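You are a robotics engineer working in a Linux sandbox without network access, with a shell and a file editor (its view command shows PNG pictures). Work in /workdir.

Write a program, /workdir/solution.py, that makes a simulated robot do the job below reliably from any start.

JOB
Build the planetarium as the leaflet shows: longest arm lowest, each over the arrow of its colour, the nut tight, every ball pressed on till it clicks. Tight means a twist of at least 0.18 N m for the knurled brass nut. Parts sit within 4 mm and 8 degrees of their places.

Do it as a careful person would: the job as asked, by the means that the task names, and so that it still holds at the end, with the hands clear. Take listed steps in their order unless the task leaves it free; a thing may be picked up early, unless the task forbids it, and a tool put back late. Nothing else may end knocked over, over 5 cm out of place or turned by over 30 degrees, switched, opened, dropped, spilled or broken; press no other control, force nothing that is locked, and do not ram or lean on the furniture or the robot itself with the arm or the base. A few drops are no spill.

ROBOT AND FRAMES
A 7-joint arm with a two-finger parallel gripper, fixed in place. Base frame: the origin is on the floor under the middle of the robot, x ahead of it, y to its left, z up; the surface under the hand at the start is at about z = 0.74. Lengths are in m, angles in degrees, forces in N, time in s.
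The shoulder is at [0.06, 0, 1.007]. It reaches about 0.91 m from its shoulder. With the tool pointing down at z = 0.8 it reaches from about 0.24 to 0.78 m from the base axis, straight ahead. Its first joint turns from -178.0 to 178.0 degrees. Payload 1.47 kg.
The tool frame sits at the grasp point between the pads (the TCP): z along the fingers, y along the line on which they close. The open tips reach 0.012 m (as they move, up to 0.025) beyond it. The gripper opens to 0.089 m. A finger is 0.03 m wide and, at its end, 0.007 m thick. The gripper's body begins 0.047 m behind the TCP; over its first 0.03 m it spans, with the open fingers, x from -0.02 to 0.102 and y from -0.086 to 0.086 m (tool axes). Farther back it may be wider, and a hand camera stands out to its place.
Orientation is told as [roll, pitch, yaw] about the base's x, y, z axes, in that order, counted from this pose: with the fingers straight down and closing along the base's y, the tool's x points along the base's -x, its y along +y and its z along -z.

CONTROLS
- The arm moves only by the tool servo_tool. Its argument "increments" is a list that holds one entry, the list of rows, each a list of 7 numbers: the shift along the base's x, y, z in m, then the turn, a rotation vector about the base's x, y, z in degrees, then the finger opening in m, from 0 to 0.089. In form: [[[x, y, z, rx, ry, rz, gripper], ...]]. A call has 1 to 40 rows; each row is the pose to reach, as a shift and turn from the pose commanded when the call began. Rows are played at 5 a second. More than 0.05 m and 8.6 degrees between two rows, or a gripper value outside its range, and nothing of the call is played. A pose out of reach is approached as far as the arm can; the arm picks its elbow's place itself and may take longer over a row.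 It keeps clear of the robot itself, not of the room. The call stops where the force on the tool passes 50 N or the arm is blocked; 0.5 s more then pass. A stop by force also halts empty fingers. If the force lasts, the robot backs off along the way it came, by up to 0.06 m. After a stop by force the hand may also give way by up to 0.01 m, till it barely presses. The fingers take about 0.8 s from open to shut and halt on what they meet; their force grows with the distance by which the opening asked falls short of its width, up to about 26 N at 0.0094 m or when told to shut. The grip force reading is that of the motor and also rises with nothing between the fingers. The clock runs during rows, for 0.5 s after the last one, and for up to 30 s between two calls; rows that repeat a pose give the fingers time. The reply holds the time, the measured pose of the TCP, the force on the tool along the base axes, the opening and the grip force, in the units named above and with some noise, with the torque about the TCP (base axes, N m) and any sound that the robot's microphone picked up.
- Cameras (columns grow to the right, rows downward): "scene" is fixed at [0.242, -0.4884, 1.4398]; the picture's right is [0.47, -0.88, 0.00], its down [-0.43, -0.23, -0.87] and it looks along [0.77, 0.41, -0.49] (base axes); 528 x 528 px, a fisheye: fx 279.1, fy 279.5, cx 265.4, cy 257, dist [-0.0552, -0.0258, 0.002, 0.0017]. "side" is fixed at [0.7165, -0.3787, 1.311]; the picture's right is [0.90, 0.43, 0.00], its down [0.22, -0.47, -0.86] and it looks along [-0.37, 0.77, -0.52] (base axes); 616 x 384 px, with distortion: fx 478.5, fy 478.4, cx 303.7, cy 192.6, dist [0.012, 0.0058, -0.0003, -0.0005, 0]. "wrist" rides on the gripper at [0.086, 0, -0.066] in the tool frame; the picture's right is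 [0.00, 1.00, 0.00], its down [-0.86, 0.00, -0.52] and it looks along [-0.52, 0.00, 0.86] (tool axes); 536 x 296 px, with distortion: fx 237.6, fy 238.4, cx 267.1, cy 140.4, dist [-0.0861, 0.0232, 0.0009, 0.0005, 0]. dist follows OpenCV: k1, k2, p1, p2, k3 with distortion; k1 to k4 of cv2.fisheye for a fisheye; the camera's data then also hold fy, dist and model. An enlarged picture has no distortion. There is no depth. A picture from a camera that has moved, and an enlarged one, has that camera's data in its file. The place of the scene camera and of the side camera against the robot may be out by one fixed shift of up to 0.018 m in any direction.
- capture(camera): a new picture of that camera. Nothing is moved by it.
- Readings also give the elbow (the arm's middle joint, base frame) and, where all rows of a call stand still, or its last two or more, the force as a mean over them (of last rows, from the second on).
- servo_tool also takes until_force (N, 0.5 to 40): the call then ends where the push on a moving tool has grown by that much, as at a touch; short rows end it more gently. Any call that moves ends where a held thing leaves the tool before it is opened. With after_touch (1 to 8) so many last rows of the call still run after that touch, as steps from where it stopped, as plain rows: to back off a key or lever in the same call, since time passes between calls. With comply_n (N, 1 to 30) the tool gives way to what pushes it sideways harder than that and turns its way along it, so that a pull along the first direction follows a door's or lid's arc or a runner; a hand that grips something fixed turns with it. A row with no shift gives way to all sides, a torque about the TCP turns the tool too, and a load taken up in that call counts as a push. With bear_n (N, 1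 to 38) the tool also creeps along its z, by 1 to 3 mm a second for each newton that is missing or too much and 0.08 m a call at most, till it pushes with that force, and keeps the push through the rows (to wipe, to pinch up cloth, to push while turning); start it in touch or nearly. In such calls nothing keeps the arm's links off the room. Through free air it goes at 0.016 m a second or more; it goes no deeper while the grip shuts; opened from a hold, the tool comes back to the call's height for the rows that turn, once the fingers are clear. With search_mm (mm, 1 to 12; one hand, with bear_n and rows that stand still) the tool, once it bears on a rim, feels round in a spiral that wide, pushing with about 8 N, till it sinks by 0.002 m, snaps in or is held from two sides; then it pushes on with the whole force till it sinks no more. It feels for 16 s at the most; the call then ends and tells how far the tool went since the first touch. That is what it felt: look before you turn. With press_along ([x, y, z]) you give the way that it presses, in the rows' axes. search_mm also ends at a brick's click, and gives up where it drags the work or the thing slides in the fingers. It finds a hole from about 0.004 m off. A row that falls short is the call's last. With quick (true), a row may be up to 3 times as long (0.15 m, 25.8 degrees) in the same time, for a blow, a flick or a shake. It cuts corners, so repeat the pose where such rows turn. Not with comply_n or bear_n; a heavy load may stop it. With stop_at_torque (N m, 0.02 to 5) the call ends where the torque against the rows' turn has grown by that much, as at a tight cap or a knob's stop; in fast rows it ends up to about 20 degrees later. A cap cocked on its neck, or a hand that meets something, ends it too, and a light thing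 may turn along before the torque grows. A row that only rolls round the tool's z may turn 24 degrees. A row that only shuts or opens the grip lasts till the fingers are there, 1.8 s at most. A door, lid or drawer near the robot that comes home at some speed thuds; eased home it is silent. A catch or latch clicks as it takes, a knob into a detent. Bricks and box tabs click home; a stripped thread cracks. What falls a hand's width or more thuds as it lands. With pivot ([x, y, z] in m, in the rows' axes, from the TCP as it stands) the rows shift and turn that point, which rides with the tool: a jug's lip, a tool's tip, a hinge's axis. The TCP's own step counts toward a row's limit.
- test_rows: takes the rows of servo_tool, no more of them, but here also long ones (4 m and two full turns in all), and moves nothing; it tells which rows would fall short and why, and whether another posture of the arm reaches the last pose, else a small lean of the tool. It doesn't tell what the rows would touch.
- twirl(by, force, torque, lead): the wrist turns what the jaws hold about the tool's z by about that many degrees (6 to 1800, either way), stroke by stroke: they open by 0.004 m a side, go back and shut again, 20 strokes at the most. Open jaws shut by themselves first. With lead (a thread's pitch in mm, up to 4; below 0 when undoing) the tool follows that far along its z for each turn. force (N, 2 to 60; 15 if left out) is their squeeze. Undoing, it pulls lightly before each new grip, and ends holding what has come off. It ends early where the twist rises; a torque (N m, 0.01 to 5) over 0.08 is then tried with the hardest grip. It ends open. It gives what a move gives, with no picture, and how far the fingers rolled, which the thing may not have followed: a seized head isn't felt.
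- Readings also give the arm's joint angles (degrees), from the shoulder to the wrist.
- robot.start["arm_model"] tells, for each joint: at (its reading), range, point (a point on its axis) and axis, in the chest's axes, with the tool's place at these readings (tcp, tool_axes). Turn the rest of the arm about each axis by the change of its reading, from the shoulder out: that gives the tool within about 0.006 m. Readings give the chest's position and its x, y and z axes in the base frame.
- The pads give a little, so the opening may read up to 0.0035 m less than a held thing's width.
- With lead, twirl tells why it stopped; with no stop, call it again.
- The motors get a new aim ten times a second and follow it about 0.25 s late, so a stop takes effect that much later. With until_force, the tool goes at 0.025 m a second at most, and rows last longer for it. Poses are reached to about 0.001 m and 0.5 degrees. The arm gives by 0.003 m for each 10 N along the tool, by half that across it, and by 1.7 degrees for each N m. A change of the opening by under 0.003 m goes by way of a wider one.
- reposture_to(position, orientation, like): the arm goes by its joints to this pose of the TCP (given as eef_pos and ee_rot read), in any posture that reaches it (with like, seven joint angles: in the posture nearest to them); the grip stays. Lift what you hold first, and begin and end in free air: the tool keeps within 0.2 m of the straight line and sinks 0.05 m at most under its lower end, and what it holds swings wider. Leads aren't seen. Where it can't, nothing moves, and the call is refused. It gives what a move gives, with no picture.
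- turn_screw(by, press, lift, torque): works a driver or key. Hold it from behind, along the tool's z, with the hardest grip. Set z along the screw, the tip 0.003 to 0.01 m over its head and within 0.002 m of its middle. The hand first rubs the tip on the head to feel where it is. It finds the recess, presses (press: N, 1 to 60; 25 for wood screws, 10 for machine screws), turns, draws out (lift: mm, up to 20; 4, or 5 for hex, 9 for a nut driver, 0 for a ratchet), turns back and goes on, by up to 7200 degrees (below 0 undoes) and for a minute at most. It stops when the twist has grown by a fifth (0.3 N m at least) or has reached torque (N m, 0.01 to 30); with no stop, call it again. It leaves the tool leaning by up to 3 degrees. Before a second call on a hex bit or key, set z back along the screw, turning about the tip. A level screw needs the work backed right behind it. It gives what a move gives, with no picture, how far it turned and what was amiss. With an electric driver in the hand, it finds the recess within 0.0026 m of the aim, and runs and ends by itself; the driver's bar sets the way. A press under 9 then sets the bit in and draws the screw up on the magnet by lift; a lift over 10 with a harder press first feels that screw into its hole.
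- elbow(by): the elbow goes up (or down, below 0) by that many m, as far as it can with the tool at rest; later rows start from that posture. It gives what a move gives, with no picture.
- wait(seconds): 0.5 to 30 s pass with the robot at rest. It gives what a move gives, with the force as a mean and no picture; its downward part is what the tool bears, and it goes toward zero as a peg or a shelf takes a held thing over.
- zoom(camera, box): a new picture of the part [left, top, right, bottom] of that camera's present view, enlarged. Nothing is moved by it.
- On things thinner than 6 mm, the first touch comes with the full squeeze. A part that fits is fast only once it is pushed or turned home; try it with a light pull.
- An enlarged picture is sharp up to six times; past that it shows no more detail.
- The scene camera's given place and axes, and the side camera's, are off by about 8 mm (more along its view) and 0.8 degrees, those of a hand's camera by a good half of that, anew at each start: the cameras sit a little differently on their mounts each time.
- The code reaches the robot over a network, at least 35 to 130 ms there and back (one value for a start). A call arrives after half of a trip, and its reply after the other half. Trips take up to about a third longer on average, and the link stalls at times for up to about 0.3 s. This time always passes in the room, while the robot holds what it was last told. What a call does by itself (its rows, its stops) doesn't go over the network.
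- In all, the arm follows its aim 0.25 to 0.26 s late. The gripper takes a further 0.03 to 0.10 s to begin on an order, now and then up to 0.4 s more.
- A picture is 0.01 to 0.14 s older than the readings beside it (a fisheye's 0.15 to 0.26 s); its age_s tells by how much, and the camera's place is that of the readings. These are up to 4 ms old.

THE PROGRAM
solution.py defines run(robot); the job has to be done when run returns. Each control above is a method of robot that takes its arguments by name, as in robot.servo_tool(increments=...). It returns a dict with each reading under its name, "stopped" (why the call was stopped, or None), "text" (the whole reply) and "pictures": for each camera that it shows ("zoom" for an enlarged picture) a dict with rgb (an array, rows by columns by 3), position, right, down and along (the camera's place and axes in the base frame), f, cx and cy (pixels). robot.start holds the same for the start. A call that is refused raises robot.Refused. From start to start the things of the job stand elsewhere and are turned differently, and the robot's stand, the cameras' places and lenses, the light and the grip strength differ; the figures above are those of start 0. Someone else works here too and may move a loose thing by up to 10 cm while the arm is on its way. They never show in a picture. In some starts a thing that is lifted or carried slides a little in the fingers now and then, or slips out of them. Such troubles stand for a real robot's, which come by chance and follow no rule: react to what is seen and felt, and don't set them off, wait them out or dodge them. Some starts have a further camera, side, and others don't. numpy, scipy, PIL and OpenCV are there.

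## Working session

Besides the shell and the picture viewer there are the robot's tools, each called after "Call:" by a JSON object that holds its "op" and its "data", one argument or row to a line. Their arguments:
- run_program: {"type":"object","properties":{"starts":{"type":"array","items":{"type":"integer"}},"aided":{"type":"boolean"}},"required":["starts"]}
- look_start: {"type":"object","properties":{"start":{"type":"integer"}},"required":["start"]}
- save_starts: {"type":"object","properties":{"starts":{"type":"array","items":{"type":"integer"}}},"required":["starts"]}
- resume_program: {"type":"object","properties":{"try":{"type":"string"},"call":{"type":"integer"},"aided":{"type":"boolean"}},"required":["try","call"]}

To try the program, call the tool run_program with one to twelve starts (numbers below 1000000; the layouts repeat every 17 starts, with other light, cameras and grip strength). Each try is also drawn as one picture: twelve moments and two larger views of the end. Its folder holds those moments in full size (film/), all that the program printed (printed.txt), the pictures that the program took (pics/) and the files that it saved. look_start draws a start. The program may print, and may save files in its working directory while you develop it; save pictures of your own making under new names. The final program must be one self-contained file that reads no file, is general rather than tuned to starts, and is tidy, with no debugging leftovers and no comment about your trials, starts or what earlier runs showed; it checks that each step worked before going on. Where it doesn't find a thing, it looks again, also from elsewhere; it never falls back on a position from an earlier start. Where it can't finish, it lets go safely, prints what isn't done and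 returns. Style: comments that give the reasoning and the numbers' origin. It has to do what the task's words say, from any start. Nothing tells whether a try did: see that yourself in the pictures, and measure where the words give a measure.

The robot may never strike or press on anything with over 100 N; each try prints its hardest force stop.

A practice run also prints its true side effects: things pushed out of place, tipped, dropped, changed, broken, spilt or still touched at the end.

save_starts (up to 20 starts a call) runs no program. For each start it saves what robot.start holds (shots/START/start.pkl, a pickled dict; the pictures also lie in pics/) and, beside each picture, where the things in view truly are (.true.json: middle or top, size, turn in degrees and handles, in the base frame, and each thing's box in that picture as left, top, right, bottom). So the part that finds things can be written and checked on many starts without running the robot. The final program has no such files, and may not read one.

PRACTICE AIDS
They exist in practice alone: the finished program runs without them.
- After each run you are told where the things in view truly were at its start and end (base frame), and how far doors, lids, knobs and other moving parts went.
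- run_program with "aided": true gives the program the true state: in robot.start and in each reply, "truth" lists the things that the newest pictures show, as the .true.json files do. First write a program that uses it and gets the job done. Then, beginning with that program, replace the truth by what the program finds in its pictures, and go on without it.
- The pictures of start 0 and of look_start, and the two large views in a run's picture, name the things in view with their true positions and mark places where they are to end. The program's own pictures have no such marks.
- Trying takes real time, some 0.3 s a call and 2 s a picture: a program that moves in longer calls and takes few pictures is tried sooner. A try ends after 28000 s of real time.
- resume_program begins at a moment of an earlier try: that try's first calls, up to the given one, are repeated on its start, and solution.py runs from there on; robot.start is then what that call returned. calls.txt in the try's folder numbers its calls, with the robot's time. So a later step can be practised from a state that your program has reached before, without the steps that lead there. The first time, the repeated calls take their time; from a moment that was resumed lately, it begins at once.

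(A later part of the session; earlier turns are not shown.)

```bash
cd /workdir; cat src/47_tumble.py src/50_survey.py
```

```text
# ------------------------------------------------------------------ parts in any attitude

class Tint:
    """Where views show a part's hue, apart from the things that are known, and which poses explain that."""

    def __init__(self, part, views, others, room):
        self.part, self.room, self.images = part, room, {}
        points, self.normals = part.skin()
        self.middle = np.array([part.length / 2, 0, part.top[1] / 3])
        self.points = points - self.middle
        for view in views:
            zoom = view.f / norm(view.on_plane(np.array([view.width, view.height]) / 2, room.table) - view.eye[:3, 3])
            free = view.depths(others, 1) > 1e3
            tones = tone(cv2.blur(view.rgb, (2, 2)), view.source.balance)
            like = np.float32(np.minimum(1, 1.4 * likeness(tones, part.hue, 1.2)) * free)
            if isinstance(part, Ring):      # it has the wood's hue, but is lighter
                like *= np.clip(tones[..., 2] - cv2.GaussianBlur(tones[..., 2], (0, 0), 20 * zoom), 0, 1)
            # What has the hue all round, like a cloth, counts for nothing.
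            like = (like - 0.25 - 0.75 * cv2.GaussianBlur(like, (0, 0), (12 + part.top[0] / 2) * zoom)) * free
            self.images[view] = [cv2.GaussianBlur(like, (0, 0), blur * zoom) for blur in (2.5, 0.8)]

    def score(self, turns, places, fine):
        """The tint summed over the area that the part covers in the views, up to about 0.6, for poses given
        by its turn and the place of its middle. It can't be in the ground, and mostly lies on it."""
        count = 300 if fine else 70
        points = self.points[:count] @ turns.transpose(0, 2, 1) + places[:, None]
        total, shown = np.zeros(len(places)), np.zeros(len(places))
        for view, images in self.images.items():
            near = view.inside(view.pixels(places), -20)
            pixels = view.pixels(points[near])
            facing = (unit(view.eye[:3, 3] - places[near])[:, None] @ turns[near])[:, 0] @ self.normals[:count].T
            inside = view.inside(pixels)
            total[near] += 4 * (sample(images[fine], pixels) * np.maximum(facing, 0) * inside).mean(1)
            shown[near] += inside.mean(1)
        over = (points[:, ::3, 2] - self.room.ground(points[:, ::3])).min(1)
        return total / np.maximum(shown, 1) - np.maximum(0.0006 * over, -0.01 * (over + 2))

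    def guesses(self, count):
        """The likeliest poses, all different, with their scores."""
        part, room, spots = self.part, self.room, []
        for view, (coarse, _) in self.images.items():
            places = view.on_plane(np.argwhere(coarse > 0.05)[:, ::-1], room.table)
            order = np.argsort(-coarse[coarse > 0.05])
            order = order[np.unique((places[order] / 4.5).round(), axis=0, return_index=True)[1]]
            spots += [(value, view, place) for value, place in zip(coarse[coarse > 0.05][order], places[order])]
        yaws = np.arange(0, 360, 6 if isinstance(part, Arm) else 20 if isinstance(part, Nut) else 360)
        attitudes, found = part.attitudes(), []
        turns = np.vstack([rot(yaws[:, None] * Z) @ attitude for attitude in attitudes])
        heights = np.repeat([part.height(R) + R[2] @ self.middle for R in attitudes], len(yaws))
        for _, view, place in sorted(spots, key=lambda spot: -spot[0])[:160]:
            ray = (view.eye[:3, 3] - place) / (view.eye[2, 3] - room.table)
            # Near the model it may hang on a beam.
            for extra in (0, 18, 40, 65, 90) if norm(place - room.chart.pose[:3, 3]) < 150 else (4,):
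                places = place + (heights + extra)[:, None] * ray
                found.append((self.score(turns, places, False), turns, places))
        if not found:
            return []
        scores, turns, places = map(np.concatenate, zip(*found))
        marks = np.array([0 * Z, *getattr(part, "pins", {}).values()]) - self.middle
        marks, found = marks @ turns.transpose(0, 2, 1) + places[:, None], []
        for _ in range(count):
            best = scores.argmax()
            found.append(self.refine(turns[best], places[best]))
            scores[norm(marks - marks[best]).max(1) < 8 + part.length / 5] = -np.inf
        return sorted(found, key=lambda entry: -entry[0])

    def refine(self, turn, place):
        """A random search round a pose, ever narrower."""
        random = np.random.default_rng(0)
        for spread in 0.82 ** np.arange(14):
            steps = random.normal(size=(120, 6)) * spread * (random.random((120, 6)) < 0.5)
            steps[0] = 0
            turns, places = turn @ rot(12 * steps[:, 3:]), place + 6 * steps[:, :3]
            scores = self.score(turns, places, int(spread < 0.5))
            turn, place = turns[scores.argmax()], places[scores.argmax()]
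        return scores.max(), pose(turn, place - turn @ self.middle)

# ------------------------------------------------------------------ finding things

def spot_chart(view, table, hiding=()):
    """A rough pose of the chart in a view, or None: eight bright spots in a ring,
    whose colours come in the arrows' order."""
    scale, height = 3., table + CHART
    corner = view.on_plane(np.array([view.width / 2, view.height / 2]), height)[:2] - 600
    clear = view.depths(hiding) > 1e3
    rgb = view.plan(cv2.blur(view.rgb, (2, 2)), corner, (400, 400), scale, height)
    known = view.plan(clear.astype(np.float32), corner, (400, 400), scale, height)
    light = np.log(rgb.max(-1) + np.float32(10))
    offsets = grid(90, scale)
    ring = (np.abs(norm(offsets) - 66) < 7).astype(np.float32)
    ring /= ring.sum()
    wave = ring * np.exp(8j * np.radians(bearing(offsets)))
    wave -= ring * wave.sum()
    eightfold = cv2.filter2D(light, -1, wave.real) + 1j * cv2.filter2D(light, -1, wave.imag)
    score = (np.abs(eightfold) * (cv2.filter2D(known, -1, ring) > 0.7)).astype(np.float32)
    wanted = np.array([ARROW_HUE[colour] for colour in ARROWS])
    for column, row in peaks(score, 15, 4):
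        yaw = np.angle(eightfold[row, column], deg=True) / 8
        spots = (column, row) + 66 / scale * heading(yaw + 45 * np.arange(8))[:, :2]
        hues = tone(sample(rgb, spots))[:, :2]
        shown = np.nonzero(sample(known, spots) > 0.5)[0]
        if score[row, column] < 0.08 or len(shown) < 6:
            continue
        # Less their mean, the hues are free of the camera's colour cast. Six may agree by chance, so they must agree closely.
        seen, *listed = (h - h.mean(0) for h in [hues[shown]] + [wanted[shown - k] for k in range(8)])
        agreement = [np.corrcoef(seen.ravel(), h.ravel())[0, 1] for h in listed]
        k = np.argmax(agreement)
        if agreement[k] > (0.9 if len(shown) > 6 else 0.97) and norm(seen - listed[k]).mean() < 9:
            return pose(rot((yaw + 45 * k) * Z), (*(corner + scale * np.array([column, row])), table))
    return None


class Scene:
    """The robot and what it knows of the table."""

    def __init__(self, robot):
        self.hand = Hand(robot)
        self.camera = Camera(self.hand)
        self.chart = Chart()
        self.room = Room(self.hand, self.chart)
        self.post = Post(self.chart)
        self.arms = {colour: Arm(colour) for colour in ARMS}
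        self.balls = {colour: Ball(colour) for colour in RADIUS}
        self.nut, self.ring = Nut(), Ring()
        self.parts = [*self.arms.values(), self.nut, *self.balls.values(), self.ring]      # in the leaflet's order
        self.cloths, self.bumps = Heap(1), Heap(0)      # bumps are what the fingers have met unforeseen
        self.room.things = {thing.name: thing for thing in [self.chart, self.post] + self.parts}
        self.room.things.update(cloths=self.cloths, bumps=self.bumps)

    def azimuth(self, point):
        return bearing(point - self.hand.chain.shoulder)

    def overhead(self, azimuth, out=520, height=420):
        """A pose high over the table with the camera turned sideways, so that the picture's
        width spans the arm's reach and its upper half, clear of the fingers, looks straight down."""
        spot = self.hand.chain.shoulder * (1, 1, 0) + out * heading(azimuth) + self.room.table * Z
        side = 90 if self.hand.joints[6] > 0 else -90
        return self.camera.viewpoint(spot, height, azimuth + side, 16, up=15)

    def find_chart(self, skip=0):
        """Look for the base from where the hand is, then from high up, first where it was last seen.
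        So many of these looks are skipped."""
        first = self.azimuth((self.hand.pose if self.chart.pose is None else self.chart.pose)[:3, 3])
        held = [part for part in self.parts if part.grip is not None]
        for turn in (None, 0, 12, -12, 25, 50, 75, -25, -50, -75, 100, -100)[skip:]:
            if turn is None or self.room.travel(self.overhead(first + turn)):
                T = spot_chart(self.camera.take(), self.room.table, held)
                if T is not None:
                    return self.move_model(T)
        raise Trouble("the star chart was not found")

    def move_model(self, T):
        """The base is found at a new pose; what is built on it has gone along."""
        for part in self.parts:
            if part.seated:
                part.pose = T @ inverse(self.chart.pose) @ part.pose
        self.chart.pose = T

    def calibrate(self):
        """Measure how the camera really sits on the hand, along with the chart's pose.
        The views differ in side, slant, distance and the chart's place in the picture,
        so that no error of the one can pass for an error of the other."""
        chart, camera = self.chart, self.camera
        camera.mount = MOUNT
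        stations = [(25, -25, 300, 6, -10), (40, -8, 400, 15, 25), (60, -28, 380, 3, 22),
                    (80, 25, 300, 14, -24), (90, -20, 300, 6, -20), (100, 40, 380, 14, 25),
                    (120, 8, 270, 10, 15), (145, 25, 380, 15, -25), (165, 42, 330, 14, 15)]
        middle, side, views = apply(chart.pose, CHART * Z), np.sign(self.hand.joints[6] + 1e-3), []
        for turn, lean, distance, up, right in stations:
            yaw = self.azimuth(middle) + side * turn
            if any(self.room.travel(camera.viewpoint(middle, distance, yaw, k * lean, up, side * right), rest=3)
                   for k in (1, 0.6)):
                views.append(camera.frame(apply(chart.pose, circle(85, CHART)), 15))
        rough = [T for T in (spot_chart(view, self.room.table) for view in views) if T is not None]
        if len(views) < 5 or len(rough) < 3:
            return False
        chart.pose = pose(rough[-1][:3, :3], np.median([T[:3, 3] for T in rough], 0))
        for slack in (10, 3):
            T, mount = chart.pose, camera.mount
            x, share = match_edges(chart, views, lambda x, view: inverse(view.tool @ nudged(mount, x[6:])) @ nudged(T, x),
                                   (20, 20, 20, 0.01, 0.01, 5, 8, 8, 8, 2, 2, 2), slack, [self.post])
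            chart.pose, camera.mount = nudged(T, x), nudged(mount, x[6:])
        log("calibrated", share, chart.pose[:3, 3], bearing(chart.pose[:3, 0]), (camera.mount - MOUNT)[:3, 3])
        if share < 0.9:     # someone may have moved the base meanwhile
            return False
        self.room.table = chart.pose[2, 3]
        self.balance(views)
        return True

    def sweep(self, azimuths, **where):
        """Pictures of the table, two side by side from each station."""
        now = self.azimuth(self.hand.pose[:3, 3])
        views = []
        for azimuth in sorted(azimuths, reverse=bool(now > np.mean(azimuths))):
            if self.room.travel(self.overhead(azimuth, **where), OPEN):
                views += [self.camera.take(np.array(box) * np.tile(self.camera.size, 2))
                          for box in ((0, 0, 0.54, 0.54), (0.46, 0, 1, 0.54))]
        return views

    def balance(self, views):
        """Gains that bring the arrows to their listed hues."""
        spots = apply(self.chart.pose, [heading(45. * k) * 66 + circle(3, CHART, n=8) for k in range(8)])
        seen = np.array([np.median(sample(view.rgb, view.pixels(spots)), 1) for view in views]) + 4
        wanted = np.array([shares(ARROW_HUE[colour]) for colour in ARROWS])
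        ratios = np.log(wanted / seen).reshape(-1, 3)
        self.camera.balance = np.exp(np.median(ratios - ratios.mean(1, keepdims=True), 0))

    def rebalance(self, plan):
        """The light on the chart may differ a little from that on the table, so the trays have the last word."""
        for tray in self.room.trays:
            seen = np.median(plan.tones[plan.region(apply(tray.pose, 0.8 * tray.marks[0])) & plan.known], 0)
            log("slate", seen, "wood", plan.wood)
            self.camera.balance = self.camera.balance * (shares(SLATE) / shares(seen)) ** (1 / len(self.room.trays))

    def map_fixtures(self, plan):
        """Enter the trays with their pegs, the leaflet and the cloths."""
        room, tones, views = self.room, plan.tones, plan.views
        wood = likeness(tones, plan.wood, 1.2) > 0.4
        light = tones[..., 2] - np.median(tones[..., 2][wood & plan.known])
        slate = (likeness(tones, SLATE, 1.2) > 0.45) & (light > -10) & (light < 1) & (tones[..., 1] > 27.8)
        paper = (tones[..., 0] < 40.5) & (light > -1.5) & ~slate
        pegs = [(x, y) for x in (-102, -34, 34, 102) for y in (-70, 0, 70)]
        for tray in (Tray("peg tray", 230, pegs), Tray("plain tray", 270, [])):
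            T, agreement = plan.rectangle(slate, wood, tray.half)
            log(tray.name, agreement)
            if agreement > 0.55:
                tray.pose, share = fit(tray, shifted(T, room.table * Z), views, (8, 8, 0.01, 0.01, 0.01, 3), 8)
                log(tray.pose[:3, 3], bearing(tray.pose[:3, 0]), share)
                room.things[tray.name] = tray
                room.trays.append(tray)
                slate &= ~plan.region(apply(tray.pose, tray.marks[0]))
        leaflet = Leaflet()
        T, agreement = plan.rectangle(paper, wood & ~paper, np.array([212, 55]), open_side=True)
        log("leaflet", agreement)
        if agreement > 0.5:
            T = shifted(T, room.table * Z - 55 * T[:3, 1])
            leaflet.pose, share = fit(leaflet, T, views, (10, 10, 0.01, 0.01, 0.01, 3), 14, axes=T[:3, :3])
            log(leaflet.pose[:3, 3], bearing(leaflet.pose[:3, 0]), rotvec(T[:3, :3].T @ leaflet.pose[:3, :3]), share)
            room.things[leaflet.name] = leaflet
        # Any other large coloured patch is taken for a heap of cloth, up to 50 mm high.
        coloured = (norm(tones[..., :2] - plan.wood) > 9.5) & (norm(tones[..., :2] - SLATE) > 7)
        for outline in [apply(self.chart.pose, circle(105))] + [apply(tray.pose, tray.marks[0]) for tray in room.trays]:
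            coloured &= ~plan.region(outline)
        for outline in plan.patches(coloured, 14, 50, 8000):
            depth = cv2.distanceTransform(plan.region(outline).astype(np.uint8), cv2.DIST_L2, 3)[::10, ::10] * plan.scale
            rows, columns = np.nonzero(depth > 8)
            radii = np.minimum(depth[rows, columns], 25)
            middles = plan.places(10 * np.column_stack([columns, rows]), room.table) + radii[:, None] * Z
            self.cloths.enter(np.column_stack([middles, radii]))

    def merge(self, views):
        """A map of what the views show of the table, within the arm's reach."""
        shoulder = self.hand.chain.shoulder
        middles = [self.azimuth(view.eye[:3, 3]) for view in views]
        sector = np.vstack([shoulder + r * heading(np.linspace(min(middles) - 20, max(middles) + 20, 30))
                            for r in (150, 950)])
        tall = [thing for thing in self.room.things.values() if thing.seated or isinstance(thing, Leaflet)]
        return Map(views, self.room.table + 11, sector.min(0), sector.max(0), tall)

    def whole_table(self):
        """The parts lie within 65 degrees of the base, as seen from the shoulder."""
        return self.azimuth(self.chart.pose[:3, 3]) + np.arange(-70, 71, 14)

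    def map_table(self):
        views = self.sweep(self.whole_table())
        plan = self.merge(views)
        self.map_fixtures(plan)
        self.rebalance(plan)
        plan = self.merge(views)
        self.locate(self.parts, plan)
        # A part can be set down for a new grip on bare wood or well inside a tray. The floor
        # has the wood's hue too, so only what lies between things on the table counts.
        standing = [thing.spheres()[:, :2] for thing in self.room.things.values()
                    if thing.pose is not None and (thing not in self.parts or thing.merit > 0.5)]
        standing += [apply(tray.pose, tray.marks[0])[:, :2] for tray in self.room.trays]
        level = plan.region(cv2.convexHull(np.vstack(standing).astype(np.float32))[:, 0])
        level &= (likeness(plan.tones, plan.wood, 1.5) > 0.3) & plan.known
        level = cv2.blur(level.astype(np.float32), (50, 50)) > 0.8
        for tray in self.room.trays:
            level &= ~plan.region(apply(tray.pose, tray.marks[0] * (*(1 + 35 / tray.half), 1)))
            level |= plan.region(apply(tray.pose, tray.marks[0] * (*(1 - 40 / tray.half), 1)))
        self.spots = plan.places(14 * np.argwhere(level[::14, ::14])[:, ::-1])
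        self.spots[:, 2] = self.room.ground(self.spots)
        self.room.fog = 0
        keep(self, views)

    def lying(self, part, place, yaw=0.):
        """The pose of a part that rests at a place."""
        lift = part.radius + 1.5 if isinstance(part, Ball) else 10 * (isinstance(part, Ring) and not part.tumbled)
        return pose(rot(yaw * Z), (*place[:2], self.room.ground(place) + lift))

    def candidates(self, part, plan, ground, allowed):
        """(merit, pose) for the places in a map where the part's edges can be fitted."""
        found = []
        for score, place in plan.discs(part, ground, allowed, 4):
            yaw, beam = plan.beam(part, place) if isinstance(part, Arm) else (0, 1)
            views = plan.witnesses(place)[:2]
            if beam < 0.3 or not views or any(merit > 1.15 * score ** 0.4 for merit, _ in found):
                continue
            # What stands higher than the map's plane is drawn shifted in it.
            height = self.lying(part, place)[2, 3] + part.top[1]
            place = views[0].on_plane(views[0].pixels(np.array([*place[:2], plan.height])), height)
            T = snap(part, self.lying(part, place, yaw), views[0], 0.4 * part.top[0] + 4)
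            T, share = fit(part, T, views, (4, 4, 1.5, 0.3, 0.3, 4 * isinstance(part, Arm) + 0.1), 2)
            log("   cand", part.name, T[:3, 3], share, score, beam)
            found.append((share * score ** 0.4, T))
        return found

    def locate(self, parts, plan, thresholds=(0.5, 0.2)):
        """Give each of the parts its best place in the map, no place twice, and its other
        places as leads. Returns the parts that found no place; they keep their poses."""
        ground = likeness(plan.tones, plan.wood, 1.3) > 0.35
        for tray in self.room.trays:
            ground |= plan.region(apply(tray.pose, tray.marks[0] * (1.03, 1.03, 1)))
        allowed = cv2.blur((ground & plan.known).astype(np.float32), (50, 50)) > 0.25
        allowed &= cv2.erode(plan.known.astype(np.uint8), np.ones((7, 7), np.uint8)) > 0
        pegs = np.vstack([np.empty((0, 4))] + [tray.spheres() for tray in self.room.trays])
        for thing in self.room.things.values():
            if thing.pose is not None and thing.merit > 0.4 and not (thing in parts or thing in self.room.trays):
                allowed &= ~plan.footprint(thing.spheres()[thing.spheres()[:, 2] < self.room.table + 30], 1)
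        # The second round looks again for those whose likeliest places were all other things.
        parts = list(parts)
        for least in thresholds:
            found = []
            for part in parts:
                part.oriented = True        # most balls stand upright
                barred = part.ruled_out if isinstance(part, Ring) else np.vstack([part.ruled_out, pegs])
                found += [(merit, part, T) for merit, T in
                          self.candidates(part, plan, ground, allowed & ~plan.footprint(barred, 0)) if merit > 0.2]
            # A small part's outline may fit some piece of a large one, so size counts too.
            for merit, part, T in sorted(found, key=lambda e: -50 * e[0] - e[1].length - e[1].top[0]):
                if not sample(allowed.astype(np.uint8), plan.pixels(T[:3, 3]), cv2.INTER_NEAREST):
                    continue
                if part not in parts:
                    part.leads.append(T)
                    log("lead", part.name, merit, T[:3, 3])
                elif merit > least:
                    part.pose, part.merit, part.leads = T, merit, []
                    parts.remove(part)
                    log("found", part.name, T[:3, 3], bearing(T[:3, 0]), merit)
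                    if merit > 0.4:
                        allowed &= ~plan.footprint(part.spheres(), 3)
        return parts
```

```bash
cd /workdir; sed -n 178,192p runs/026_start137/out.txt | cut -c1-250;  sed -n 374,388p runs/026_start137/out.txt | cut -c1-250; sed -n 457,700p runs/026_start137/out.txt | grep -v "guess\|cand" | cut -c1-200; cat dev/hv.py; cat dev/t5.py; cat dev/pics.py
```

```text
[167 268s]    cand orange planet [290.04 354.45 760.78] 0.2 0.24 1
[167 268s]    cand orange planet [508.7  308.24 760.68] 0.38 0.24 1
[168 268s] confirm orange arm 0.92 [483.08 531.51 740.08] [-0.03  0.14 -0.1 ] [-0.01  0.05  0.2 ]
[168 268s] plan orange arm True 3.28 0.07 28 42.0 42 [ 0.   -0.   26.13] lean -0.0
[169 278s]   reposture [ 51.1  52.6   0.7  64.6  -0.6  63.1 -60.9] 0.61
[171 280s] confirm orange arm 1.0 [483.28 531.02 739.49] [ 0.2  -0.5  -0.59] [ 0.04 -0.   -0.13]
[171 280s] confirm orange arm 0.98 [483.13 531.38 739.92] [-0.15  0.36  0.43] [0.05 0.05 0.02]
[173 284s]   lower [ 0.53 -1.24 -0.65] [0.16 0.01 0.01]
[176 287s]   at grasp [-0.17  0.56  0.35] [ 0.3 -0.9 -0.4]
[177 288s]   shut 27.8 [-0.2   0.01  0.09]
[178 292s]   <servo_tool> stopped in row 12: the held thing left the tool; the commanded pose is now the measured one
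[178 292s] TROUBLE orange arm it did not come up
[182 298s] chart 1.0 [407.69 288.65 740.21] [-0.42 -0.11 -0.  ] [ 0.   -0.   -0.07]
[182 298s] review ['orange arm', 'orange planet']
[182 298s]    cand orange arm [480.82 530.99 740.45] 0.97 0.79 0.92
[441 667s]    cand orange planet [199.33 706.04 760.69] 0.26 0.18 1
[441 667s]    cand orange planet [193.07 298.67 760.72] 0.16 0.16 1
[442 667s] confirm white arm 0.94 [ 66.47 514.82 746.82] [ 0.15  0.06 -0.4 ] [ 0.07 -0.03  0.2 ]
[442 667s] plan white arm True 3.12 0.86 28 42.0 42 [-0.    0.   27.91] lean -0.0
[443 678s]   reposture [ 89.9  20.1  -0.7 117.5   0.6  42.3 133.8] 0.7
[445 680s] confirm white arm 0.96 [ 66.95 514.47 746.17] [ 0.48 -0.36 -0.65] [-0.02 -0.02 -0.16]
[445 680s] confirm white arm 0.96 [ 66.61 514.9  745.5 ] [-0.34  0.43 -0.67] [ 0.03 -0.02  0.05]
[448 684s]   lower [ 0.84 -0.47  0.99] [ 0.48 -0.04  2.24]
[451 687s]   at grasp [-0.36  0.73  0.59] [ 1.3 -0.2  4.8]
[452 689s]   shut 28.1 [-1.27 -2.04  5.22]
[453 692s]   <servo_tool> stopped in row 10: the held thing left the tool; the commanded pose is now the measured one
[453 692s] TROUBLE white arm it did not come up
[457 698s] review ['white arm', 'orange planet']
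[457 698s]    cand white arm [ 66.42 513.69 746.22] 0.9 0.63 0.86
[457 698s]    cand white arm [129.65 272.64 740.25] 0.41 0.36 0.51
[521 780s] untangle white arm 1 0.43
[524 787s] untangle white arm 2 0.27
[524 787s] REFUSED reposture_to it found no way there; nothing moved
[524 787s]   own swing 13 30.0
[526 787s] no way to [-182.71  328.45  983.65]
[526 787s] REFUSED reposture_to it found no way there; nothing moved
[526 787s]   own swing 10 30.0
[532 800s]   reposture [103.5  -8.7   3.  123.9 -15.8  70.6 113.6] 3.08
[552 814s]   reposture [ 36.8  -8.9  -0.4 124.  -16.   70.5 113.6] 0.4
[567 823s] found white arm [ 66.47 513.73 746.02] -42.26 0.53
[568 850s]   reposture [ 35.9   2.1   8.2 109.  -14.5  76.3 125.7] 17.53
[569 852s]   reposture [ 90.2  13.2   2.6  94.3  -9.4  80.9 135.2] 2.59
[571 853s] review ['orange planet']
[571 853s] untangle white arm 1 0.23
[571 853s] no IK for [-308.66  578.52  983.65]
[571 853s] no IK for [-157.72  650.52  983.65]
[571 853s] no IK for [  6.15 683.87 983.65]
[571 853s] no IK for [173.22 676.58 983.65]
[571 853s] no IK for [333.56 629.09 983.65]
[571 853s] no IK for [477.65 544.22 983.65]
[571 853s] no IK for [596.93 427.01 983.65]
[571 853s] no IK for [684.31 284.43 983.65]
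[571 853s] no IK for [734.6  124.94 983.65]
[571 853s] no IK for [744.82 -41.98 983.65]
[571 853s] no IK for [ 714.35 -206.4   983.65]
[571 853s] TROUBLE white arm it was not found
[577 865s]   reposture [107.9  12.5   2.8  84.5 -15.9  87.2 106.4] 2.8
[601 880s]   reposture [ 26.4  12.6  -0.2  84.5 -15.3  87.2 105.8] 0.2
[616 888s] found white arm [ 66.6  513.7  746.61] -42.25 0.77
[617 894s]   reposture [ 42.2   2.7  -6.4 103.8  -9.4  70.5  68.6] 3.67
[618 897s]   reposture [ 90.5  -7.8  -0.2 123.3  -7.5  54.3  34.1] 0.23
[620 898s] review ['orange planet']
[620 898s] untangle white arm 1 0.43
[623 907s] untangle white arm 2 0.35
[624 913s]   reposture [104.5  32.6   2.5  83.4  -7.   55.3  29.9] 2.5
[626 915s] untangle white arm 3 0.5
[626 915s] plan white arm True 4.37 2.46 28 42.0 42 [-0.1   0.   28.67] lean -0.0
[627 928s]   reposture [  99.5   71.4    3.6   29.6   -8.2   82.7 -142.8] 3.53
[629 930s] confirm white arm 0.22 [-44.98 694.71 740.35] [ 0.6  -2.37 -0.03] [-0.    0.   -0.27]
[629 930s] TROUBLE white arm it is no longer there
[633 937s] review ['white arm', 'orange planet']
[633 937s] untangle white arm 1 0.35
[634 946s]   reposture [ 88.2  58.5  -2.4  39.5   8.5  77.4 125.5] 2.4
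[636 947s] untangle white arm 2 0.1
[648 960s] found white arm [ 66.68 513.59 746.94] -42.19 0.78
[649 964s]   reposture [ 90.7  13.1   2.   94.5  -9.4  80.6 134.7] 2.0
[651 965s] review ['orange planet']
[651 965s] untangle white arm 1 0.22
[656 974s]   reposture [107.8  12.5   3.   84.6 -16.2  87.2 106.6] 3.0
[680 989s]   reposture [ 26.5  12.4  -0.3  84.6 -15.5  87.  105.7] 0.3
[695 998s] found white arm [ 66.66 513.6  746.86] -42.31 0.58
[696 1025s]   reposture [ -24.9   59.4   40.8   29.4  -39.4   77.6 -165.9] 5.43
[698 1026s] review ['white arm', 'orange planet']
[698 1026s] untangle white arm 1 0.34
[699 1032s]   reposture [ -11.7   47.     1.3   61.5  -14.4   52.8 -144.2] 1.29
[701 1034s] untangle white arm 2 0.3
[702 1040s]   reposture [  32.5   25.8    2.2   84.1   -2.3   62.1 -123.9] 1.47
[703 1042s]   reposture [  74.3    5.     4.7  105.9   11.7   71.7 -104.7] 4.64
[705 1043s] review ['white arm', 'orange planet']
[705 1043s] found white arm [ 66.5  513.64 746.21] -42.32 0.67
[705 1043s] untangle white arm 1 0.13
[734 1067s]   reposture [   1.4   -9.9   -0.7  125.1   16.1   70.4 -114.2] 0.72
[749 1076s] found white arm [ 66.25 513.7  746.07] -41.8 0.7
[750 1082s]   reposture [  24.2   -2.8   -5.   115.6   12.5   70.8 -108.4] 6.14
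[751 1084s]   reposture [  71.2    5.1    7.7  106.1   11.6   71.8 -105.2] 7.64
[753 1086s] review ['orange planet']
[753 1086s] untangle white arm 1 0.14
[753 1086s] no IK for [-183.07  635.91  983.65]
[753 1086s] no IK for [-21.98 675.82 983.65]
[753 1086s] no IK for [143.98 675.57 983.65]
[753 1086s] no IK for [304.94 635.19 983.65]
[753 1086s] no IK for [451.36 557.06 983.65]
[753 1086s] no IK for [574.53 445.83 983.65]
[753 1086s] no IK for [667.13 308.11 983.65]
[753 1086s] no IK for [723.66 152.07 983.65]
[753 1086s] no IK for [740.76 -13.   983.65]
from sol import *
import sol,glob,pickle,os,sys
def state(run,n):
    f=[f for f in sorted(glob.glob(f'/workdir/runs/{run}/state*')) if int(f.split('state_')[1][:4])<=n]
    return load_state(f[-1])
def views_of(run,ns,job):
    f=open(f'/workdir/runs/{run}/log.pkl','rb'); out={}; gap=89
    while True:
        try: n,name,k,d=pickle.load(f)
        except EOFError: break
        if isinstance(d,dict) and 'finger_gap' in d: gap=1000*d['finger_gap']
        if n in ns and name=='zoom':
            p=d['pictures']['zoom']; p['rgb']=cv2.imdecode(p['rgb'],1); out[n]=View(job.camera,p); out[n].gap=gap
        if n>max(ns): break
    return [out[n] for n in ns if n in out]
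from hv import *
j=state('024_start115',325)
a=j.arms['green']
vs=views_of('024_start115',[330,333,336],j)
ims=[]
for v in vs:
    T,share=fit(a,a.pose,[v],(3,3,.7,.2,.2,2),2.5,j.others(a)); print(T[:3,3],share, v.eye[:3,3], v.f)
    p,n=v.outline(a,inverse(v.eye)@T); px=v.pixels(apply(T,p))
    off,c=v.nearest_edge(px,n,3)
    im=cv2.resize(v.rgb[...,::-1],None,None,3,3,cv2.INTER_CUBIC)
    for q,o,k in zip(px,off,c):
        cv2.circle(im,tuple(int(x) for x in (q+.5)*3),2,(255,255,255) if abs(o)<1.25 and k>.9 else (0,0,255),-1)
    lo=((px.min(0)-12)*3).astype(int).clip(0); ims.append(cv2.copyMakeBorder(im,0,700,0,700,0)[lo[1]:lo[1]+660,lo[0]:lo[0]+620])
cv2.imwrite('/workdir/v/a.png',np.hstack(ims))
print(fit(a,a.pose,vs,(3,3,.7,.2,.2,2),2.5,j.others(a)))
print(fit(a,a.pose,vs,(3,3,3,4,4,2),2.5,j.others(a)))
"""pics.py cols scale RUN:call[,call] ... : the program's zoom pictures by call number"""
from sol import *
from mont import mont
import sys
ims=[]
for a in sys.argv[3:]:
    run,ns=a.split(':'); ns=list(map(int,ns.split(',')))
    f=open(f'/workdir/runs/{run}/log.pkl','rb'); import pickle
    while True:
        try: n,name,k,d=pickle.load(f)
        except EOFError: break
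        if n in ns and name=='zoom':
            im=cv2.imdecode(d['pictures']['zoom']['rgb'],1)[...,::-1]; im=(255*(im/255.)**.8).astype(np.uint8).copy()
            cv2.putText(im,run[9:]+' '+str(n),(3,16),0,.6,(0,255,255),1); ims.append(im)
        if n>max(ns): break
mont(ims,int(sys.argv[1]),'/workdir/v/a.png',float(sys.argv[2]))
```

```bash
cd /workdir/dev; python3 pics.py 2 1.3 026_start137:182,197,457,571; ls ../runs/026_start137/ | head -50; cat ../src/15_parts.py
```

```text
calls.txt
film
film.png
log.pkl
out.txt
pics
printed.txt
solution.py
state_0077_views.pkl
state_0081_cleared.pkl
state_0081_survey.pkl
state_0097_held_blue_arm.pkl
state_0107_blue_arm.pkl
state_0119_held_teal_arm.pkl
state_0133_teal_arm.pkl
state_0147_held_yellow_arm.pkl
state_0163_yellow_arm.pkl
state_0179_trouble_orange_arm.pkl
state_0302_trouble_orange_arm.pkl
state_0365_held_orange_arm.pkl
state_0381_orange_arm.pkl
state_0396_held_red_arm.pkl
state_0412_red_arm.pkl
state_0427_held_green_arm.pkl
state_0438_green_arm.pkl
state_0454_trouble_white_arm.pkl
state_0572_trouble_white_arm.pkl
state_0630_trouble_white_arm.pkl
state_0754_trouble_white_arm.pkl

# ------------------------------------------------------------------ the kit
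# Sizes were measured in enlarged pictures. A part has solids (convex point sets, whose
# outlines show in a picture), marks (polygons on its faces) and beads (for clearance).

ARMS = ("blue", "teal", "yellow", "orange", "red", "green", "white", "brown")   # longest first
ARROWS = ("green", "blue", "orange", "white", "teal", "red", "brown", "yellow")  # anticlockwise
RADIUS = {"sun": 24, "red": 9, "green": 11, "white": 10.5, "brown": 8, "moon": 6.5,     # in the leaflet's order
          "blue": 12.5, "teal": 13, "yellow": 16, "orange": 19}
CHART, COLLAR, POST_TOP = 18, 34, 138.5     # heights over the table
HUB = 12                                    # height of an arm's hub, and of the nut's rim
RISER = 7                                   # thickness of the rod that carries a pin
TRAY_FLOOR, TRAY_RIM = 6, 8.5

# A hue is the red and the blue share of a colour, in per cent; shadows hardly change it.
# These were measured with the white balance that gives the arrows the hues listed here.
ARROW_HUE = {"green": (28.1, 23), "blue": (24.2, 47.9), "orange": (55.1, 13.6), "white": (38.6, 26.9),
             "teal": (21.9, 35.3), "red": (60.9, 16.9), "brown": (48.6, 19.3), "yellow": (48.9, 12.6)}
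# Two hues span a range: the flat arms pale in sheen and glare, and the balls are patterned.
ARM_HUE = {"blue": ((23, 49.5), (28, 43)), "teal": ((22, 36.5), (26, 34.2)), "yellow": ((47, 15.7), (50, 11.4)),
           "orange": ((51.5, 17.3), (57, 12)), "red": ((58, 18.5), (67, 13)), "green": (26, 22.4),
           "white": ((36.5, 29.3), (39.3, 26.4)), "brown": ((47, 21.1), (51, 17))}
BALL_HUE = {"sun": ((56, 10), (61, 5)), "orange": ((45, 21), (57.5, 11)), "yellow": ((50.3, 12), (52, 10)),
            "teal": ((25.5, 34), (20, 37)), "blue": ((26.5, 43), (24.4, 46.5)), "green": ((23, 36), (27, 21)),
            "white": ((39.3, 26.5), (41, 24.5)), "red": ((61, 16.5), (67.5, 12.2)),
            "brown": ((48.8, 19.2), (52, 16)), "moon": ((37.8, 28.7), (36.5, 30.2))}
WOOD, SLATE, PAPER = (43.8, 22.5), (36.9, 31.1), (38.2, 27.8)


class Part:
    """top is the radius and height of the circle by which a part is known from above."""
    pose = None         # on the table or on the model
    grip = None         # in the tool frame, while it is held
    seated = False
    oriented = False    # whether it has been seen which way a ball's stub points
    tumbled = False     # whether it may have fallen or been knocked, and so lie in any attitude
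    ups = (Z,)          # roughly which of its directions may point up when it lies on level ground
    graze = 1.2         # how far the fingertips keep off the ground when they take it
    slant = 5           # so many degrees of tilt at setting down weigh as one unit of a plan's cost
    length, hole = 0, 0             # of an arm's beam; the radius of the opening through it
    merit, leads = 1., ()           # how surely it was seen, and where else it may be
    ruled_out = np.empty((0, 4))    # spheres in which a close look did not find it
    shapes, marks = (), ()
    placed = None, None             # the last pose for which the beads were placed, and the result
    roughness = 0.7     # how far its edges may lie off those of the model, in a good fit

    def solids(self, eye):
        return self.shapes

    def cover(self, eye):
        """What of it hides other things."""
        return self.solids(eye)

    def spheres(self):
        if self.placed[0] is not self.pose:
            self.placed = self.pose, moved(self.pose, self.beads)
        return self.placed[1]

    def height(self, turn):
        """Of its origin, when it touches level ground in that attitude."""
        return -(np.vstack(self.shapes) @ turn[2]).min()

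    def skin(self):
        """Points spread evenly and in no order over its surface, and the normals there."""
        hulls, random = [ConvexHull(solid) for solid in self.shapes], np.random.default_rng(0)
        faces = np.vstack([hull.points[hull.simplices] for hull in hulls])
        areas = norm(np.cross(faces[:, 1] - faces[:, 0], faces[:, 2] - faces[:, 0]))
        chosen = random.choice(len(faces), 500, p=areas / areas.sum())
        points = (random.dirichlet((1, 1, 1), 500)[..., None] * faces[chosen]).sum(1)
        normals = np.vstack([hull.equations[:, :3] for hull in hulls])[chosen]
        outer = np.all([((points + normals / 2) @ hull.equations[:, :3].T + hull.equations[:, 3]).max(1) > 0 for hull in hulls], 0)
        outer &= norm(points[:, :2]) >= self.hole
        return points[outer], normals[outer]

    def attitudes(self):
        """The turns in which it rests: near each of the ups, the one with its middle lowest."""
        body = np.vstack(self.shapes) - self.beads[:, :3].mean(0)
        cones = [directions(1.5, up, 27) for up in self.ups[1:]]
        return [np.eye(3)] + [swing(cone[(body @ cone.T).min(0).argmax()], Z) for cone in cones]

    def holds(self):
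        """Where it can be pinched: cost, point, closing direction, width, and how far past the point the tips go."""
        radius, height = self.top
        return [(6 * abs(way @ self.pose[2, :3]), 0.6 * height * Z, way, 2 * radius, 6) for way in self.diameters()]

    def diameters(self):
        """Directions across a round part's axis, in its own frame, starting from the level one."""
        up = self.pose[2, :3]
        turns = range(0, 180, 15) if norm(up[:2]) < 0.17 else (0, 8, -8, 20, -20)
        return [rot(turn * Z) @ unit(np.cross(Z, up) + 1e-6 * X) for turn in turns]


class Chart(Part):
    """The base: origin on the table under the post, x towards the green arrow."""
    name = "star chart"
    arrow = np.array([[56.96, -14.27, CHART], [83.26, 0, CHART], [56.96, 14.27, CHART]])
    beads = with_radius(np.vstack([circle(r, 4, n=r // 2) for r in (22, 37, 52, 67, 80)]), 12)

    def __init__(self):
        self.marks = [self.arrow @ rot(45 * k * Z).T for k in range(8)]

    def cover(self, eye):
        return self.marks


class Post(Part):
    name = "post"
    shapes = (cylinder(22, CHART, 26), cylinder(14, CHART, COLLAR),
              corners(-5, 5, -5, 5, COLLAR, 126.4), cylinder(4, 126, POST_TOP))
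    beads = np.vstack([beads((0, 0, COLLAR), (0, 0, 123), 7, 4), beads((0, 0, 128), (0, 0, POST_TOP - 3), 4),
                       with_radius(circle(13, 24, n=10), 10)])

    def __init__(self, chart):
        self.chart = chart

    @property
    def pose(self):
        return self.chart.pose


class Arm(Part):
    """Origin in the middle of the hub's underside, x along the beam."""
    ups, hole = (Z, Y, -Y, -Z), 6.5

    def __init__(self, colour):
        self.name, self.colour, self.level = colour + " arm", colour, ARMS.index(colour)
        self.length, self.hue, self.top = 146 - 15 * self.level, ARM_HUE[colour], (14, HUB)
        self.arrow = 45 * ARROWS.index(colour)
        # The risers bring all planets' pins to one height. A pin is given by its foot.
        self.pins = {colour: np.array([self.length, 0, 100. - HUB * self.level])}
        # The beam comes in pieces, so that one which passes behind the camera can be left out.
        self.shapes = [cylinder(14, 0, HUB)]
        self.shapes += [corners(x, min(x + 62, self.length + 5), -5, 5, 1, 7) for x in range(10, self.length, 55)]
        self.beads = [with_radius(circle(8, 6, n=10), 6.5)]
        self.beads += [beads((14, y, 4), (self.length + 3, y, 4), 3.5, 5) for y in (-2, 2)]
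        if colour == "green":
            self.pins["moon"] = np.array([self.length, 29, 44.])
            self.shapes.append(corners(self.length - 5, self.length + 5, 0, 34, 1, 7))
            self.beads.append(beads((self.length, 0, 4), (self.length, 30, 4), 5.3, 4))
        for x, y, z in self.pins.values():
            self.shapes += [cylinder(RISER / 2, 7, z, x, y),
                            np.vstack([cylinder(1.75, z, z + 4.8, x, y), circle(0.8, z + 6, x, y)])]
            self.beads.append(beads((x, y, 7), (x, y, z + 3), 3.8))
        self.beads = np.vstack(self.beads)
        # The square hole is cut so that the arm points along its arrow.
        self.marks = [circle(5.2 * 2 ** 0.5, HUB, n=4) @ rot((45 - self.arrow) * Z).T]

    def holds(self):
        """The hub is best: it gives the deepest hold, and a push from the post goes straight through it.
        The others are for an arm that lies far out, among other things or overturned."""
        length = self.length
        holds = [(abs(turn) / 60, 8 * Z, heading(90 + turn), 28, 6.8) for turn in (0, 20, -20, 40, -40)]
        holds += [(1, (r, 0, 6), Y, 10, 5) for r in (47, 31, 70, 96, 125) if r < length - 4]
        holds += [(2, (x, y, min(z - 1, 24)), heading(turn), RISER, 6) for x, y, z in self.pins.values()
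                  for turn in range(0, 180, 30)]
        if tilt_of(self.pose) < 30:
            return holds
        holds += [(1, (0, 0, 6), Z, HUB, 10)] + [(1, (r, 0, 4), Z, 6, 8) for r in (47, 70, 96) if r < length - 20]
        holds += [(1, (length, 24, 4), X, 10, 6)] * ("moon" in self.pins)
        level = self.diameters()[0]
        level = level * np.sign(level[0]) if abs(level[0]) > 0.9 else X
        holds += [(1.5, (x, y, min(z - 1, 24)), level, RISER, 6) for x, y, z in self.pins.values()]
        holds += [(0, (length + 5, 0, 4) - (length + 19) / 2 * level, level, length + 19, 8)] * (length < 60)      # end to end
        # Only if the fingers close along the beam can a lean of the hand roll it upright.
        return [(cost + 8 * abs(way[1]), point, way, *rest) for cost, point, way, *rest in holds]


class Nut(Part):
    """Origin in the middle of its underside."""
    name, hue, top, roughness = "nut", ((51.3, 12), (55, 7.6)), (15, HUB), 1.6     # it is fluted
    pins, ups = {"sun": np.array([0, 0, 19.5])}, (Z, X, X - Z)
    shapes = (cylinder(14.7, 0, HUB), cylinder(6, HUB, 19.5), cylinder(1.75, 19.5, 24.5))
    beads = np.vstack([with_radius(circle(8.5, 6, n=10), 7), with_radius((0, 0, 18), 7)])


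class Ring(Part):
    """Origin in the middle of its underside."""
    name, hue, top, hole = "ring", (43, 22.5), (28, 4), 16.5
    shapes = (cylinder(28, 0, 4),)
    marks = (circle(16.5, 4),)
    beads = with_radius(circle(24, 2, n=30), 4.5)
    graze = 0           # lying flat, it leaves the pads little to hold


class Ball(Part):
    """Origin at the centre; the stub with the hole points along -z, once that has been seen."""
    slant = 12

    def __init__(self, colour):
        self.colour, self.radius, self.hue = colour, RADIUS[colour], BALL_HUE[colour]
        self.top = (self.radius, 0)
        self.name = colour if colour in ("sun", "moon") else colour + " planet"
        self.depth = np.sqrt(self.radius ** 2 - 25) + 4     # from the centre to the stub's end
        self.shapes = [cylinder(5, -self.depth, 4 - self.depth)]
        self.beads = np.array([[0, 0, 0, self.radius], [0, 0, 4 - self.depth, 5]])
        # Circles round the stub's axis: radius, how far out, and whether their face looks out or back.
        self.rims = [(5, self.depth, 1), (2.2, self.depth, 1)]
        self.girth = self.radius, 0                         # the widest place, and how far below the centre
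        if colour == "yellow":                              # has a flange for the ring
            self.rims += [(18.5, 4.3, 1), (18.5, 2, -1)]
            self.girth = 18.5, 3.1
            self.shapes.append(cylinder(18.5, -4.3, -2))
            self.top = (17.5, 0)
            self.beads = np.vstack([self.beads, with_radius(circle(15.5, -3.1, n=16), 3)])

    def solids(self, eye):
        share = (self.radius / norm(eye)) ** 2
        limb = circle(self.radius * np.sqrt(1 - share), n=72) @ swing(Z, eye).T + share * eye
        return [limb] + self.shapes if self.oriented else [limb]

    def skin(self):
        normals = np.random.default_rng(0).permutation(directions(14))
        return self.radius * normals, normals

    def height(self, turn):
        return max(self.radius, super().height(turn))

    def holds(self):
        """Best is to close across the stub's axis, so that leaning the hand can right the ball.
        The other holds serve only to bring it out of a tight spot."""
        radius, below = self.girth
        up = self.pose[2, :3]
        ways = [heading(yaw) for yaw in range(0, 180, 15)] if norm(up[:2]) < 0.17 else [
            rot(turn * up) @ unit(np.cross(Z, up)) for turn in either_way(8, 20, 35, 50, 70) + [90]]
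        return [(6 * abs(way[2]), -below * Z, way, 2 * radius, min(0.5 * self.radius + 3, 10)) for way in ways
                if abs(way[2]) < 0.73]


class Tray(Part):
    """A shallow tray; origin on the table under its middle, x along its longer side."""

    def __init__(self, name, width, pegs):
        self.name, self.half = name, np.array([145, width / 2])
        x, y = self.half
        self.marks = [np.array([[-x, -y, 8], [x, -y, 8], [x, y, 8], [-x, y, 8]])]
        self.beads = np.reshape([[(x, y, 8, 6.5), (x, y, 17, 2.5)] for x, y in pegs], (-1, 4))


class Leaflet(Part):
    """Origin in the middle of its lower edge; it leans back along y."""
    name = "leaflet"
    slope = np.array([0, np.cos(np.radians(62)), np.sin(np.radians(62))])
    marks = (np.array([-205 * X, 205 * X, 205 * X + 300 * slope, -205 * X + 300 * slope]),)
    beads = with_radius(np.arange(-210, 211, 15)[:, None] * X + 12 * np.cross(slope, X), 15)
    beads = (beads + np.outer(np.arange(10, 311, 15), [*slope, 0])[:, None]).reshape(-1, 4)

    def cover(self, eye):
        """In tiles, since a solid hides all that is farther than its nearest corner."""
        tile = np.array([0 * X, 66 * X, 66 * X + 50 * self.slope, 50 * self.slope])
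        return [tile + x * X + up * self.slope for x in range(-231, 231, 66) for up in range(0, 300, 50)]


class Heap(Part):
    """Something of unknown shape, to be kept clear of."""
    pose = np.eye(4)

    def __init__(self, merit):
        self.merit = merit
        self.clear()

    def clear(self):
        self.beads = np.empty((0, 4))

    def enter(self, spheres):
        self.beads = np.vstack([self.beads, spheres])

    def spheres(self):
        return self.beads
```

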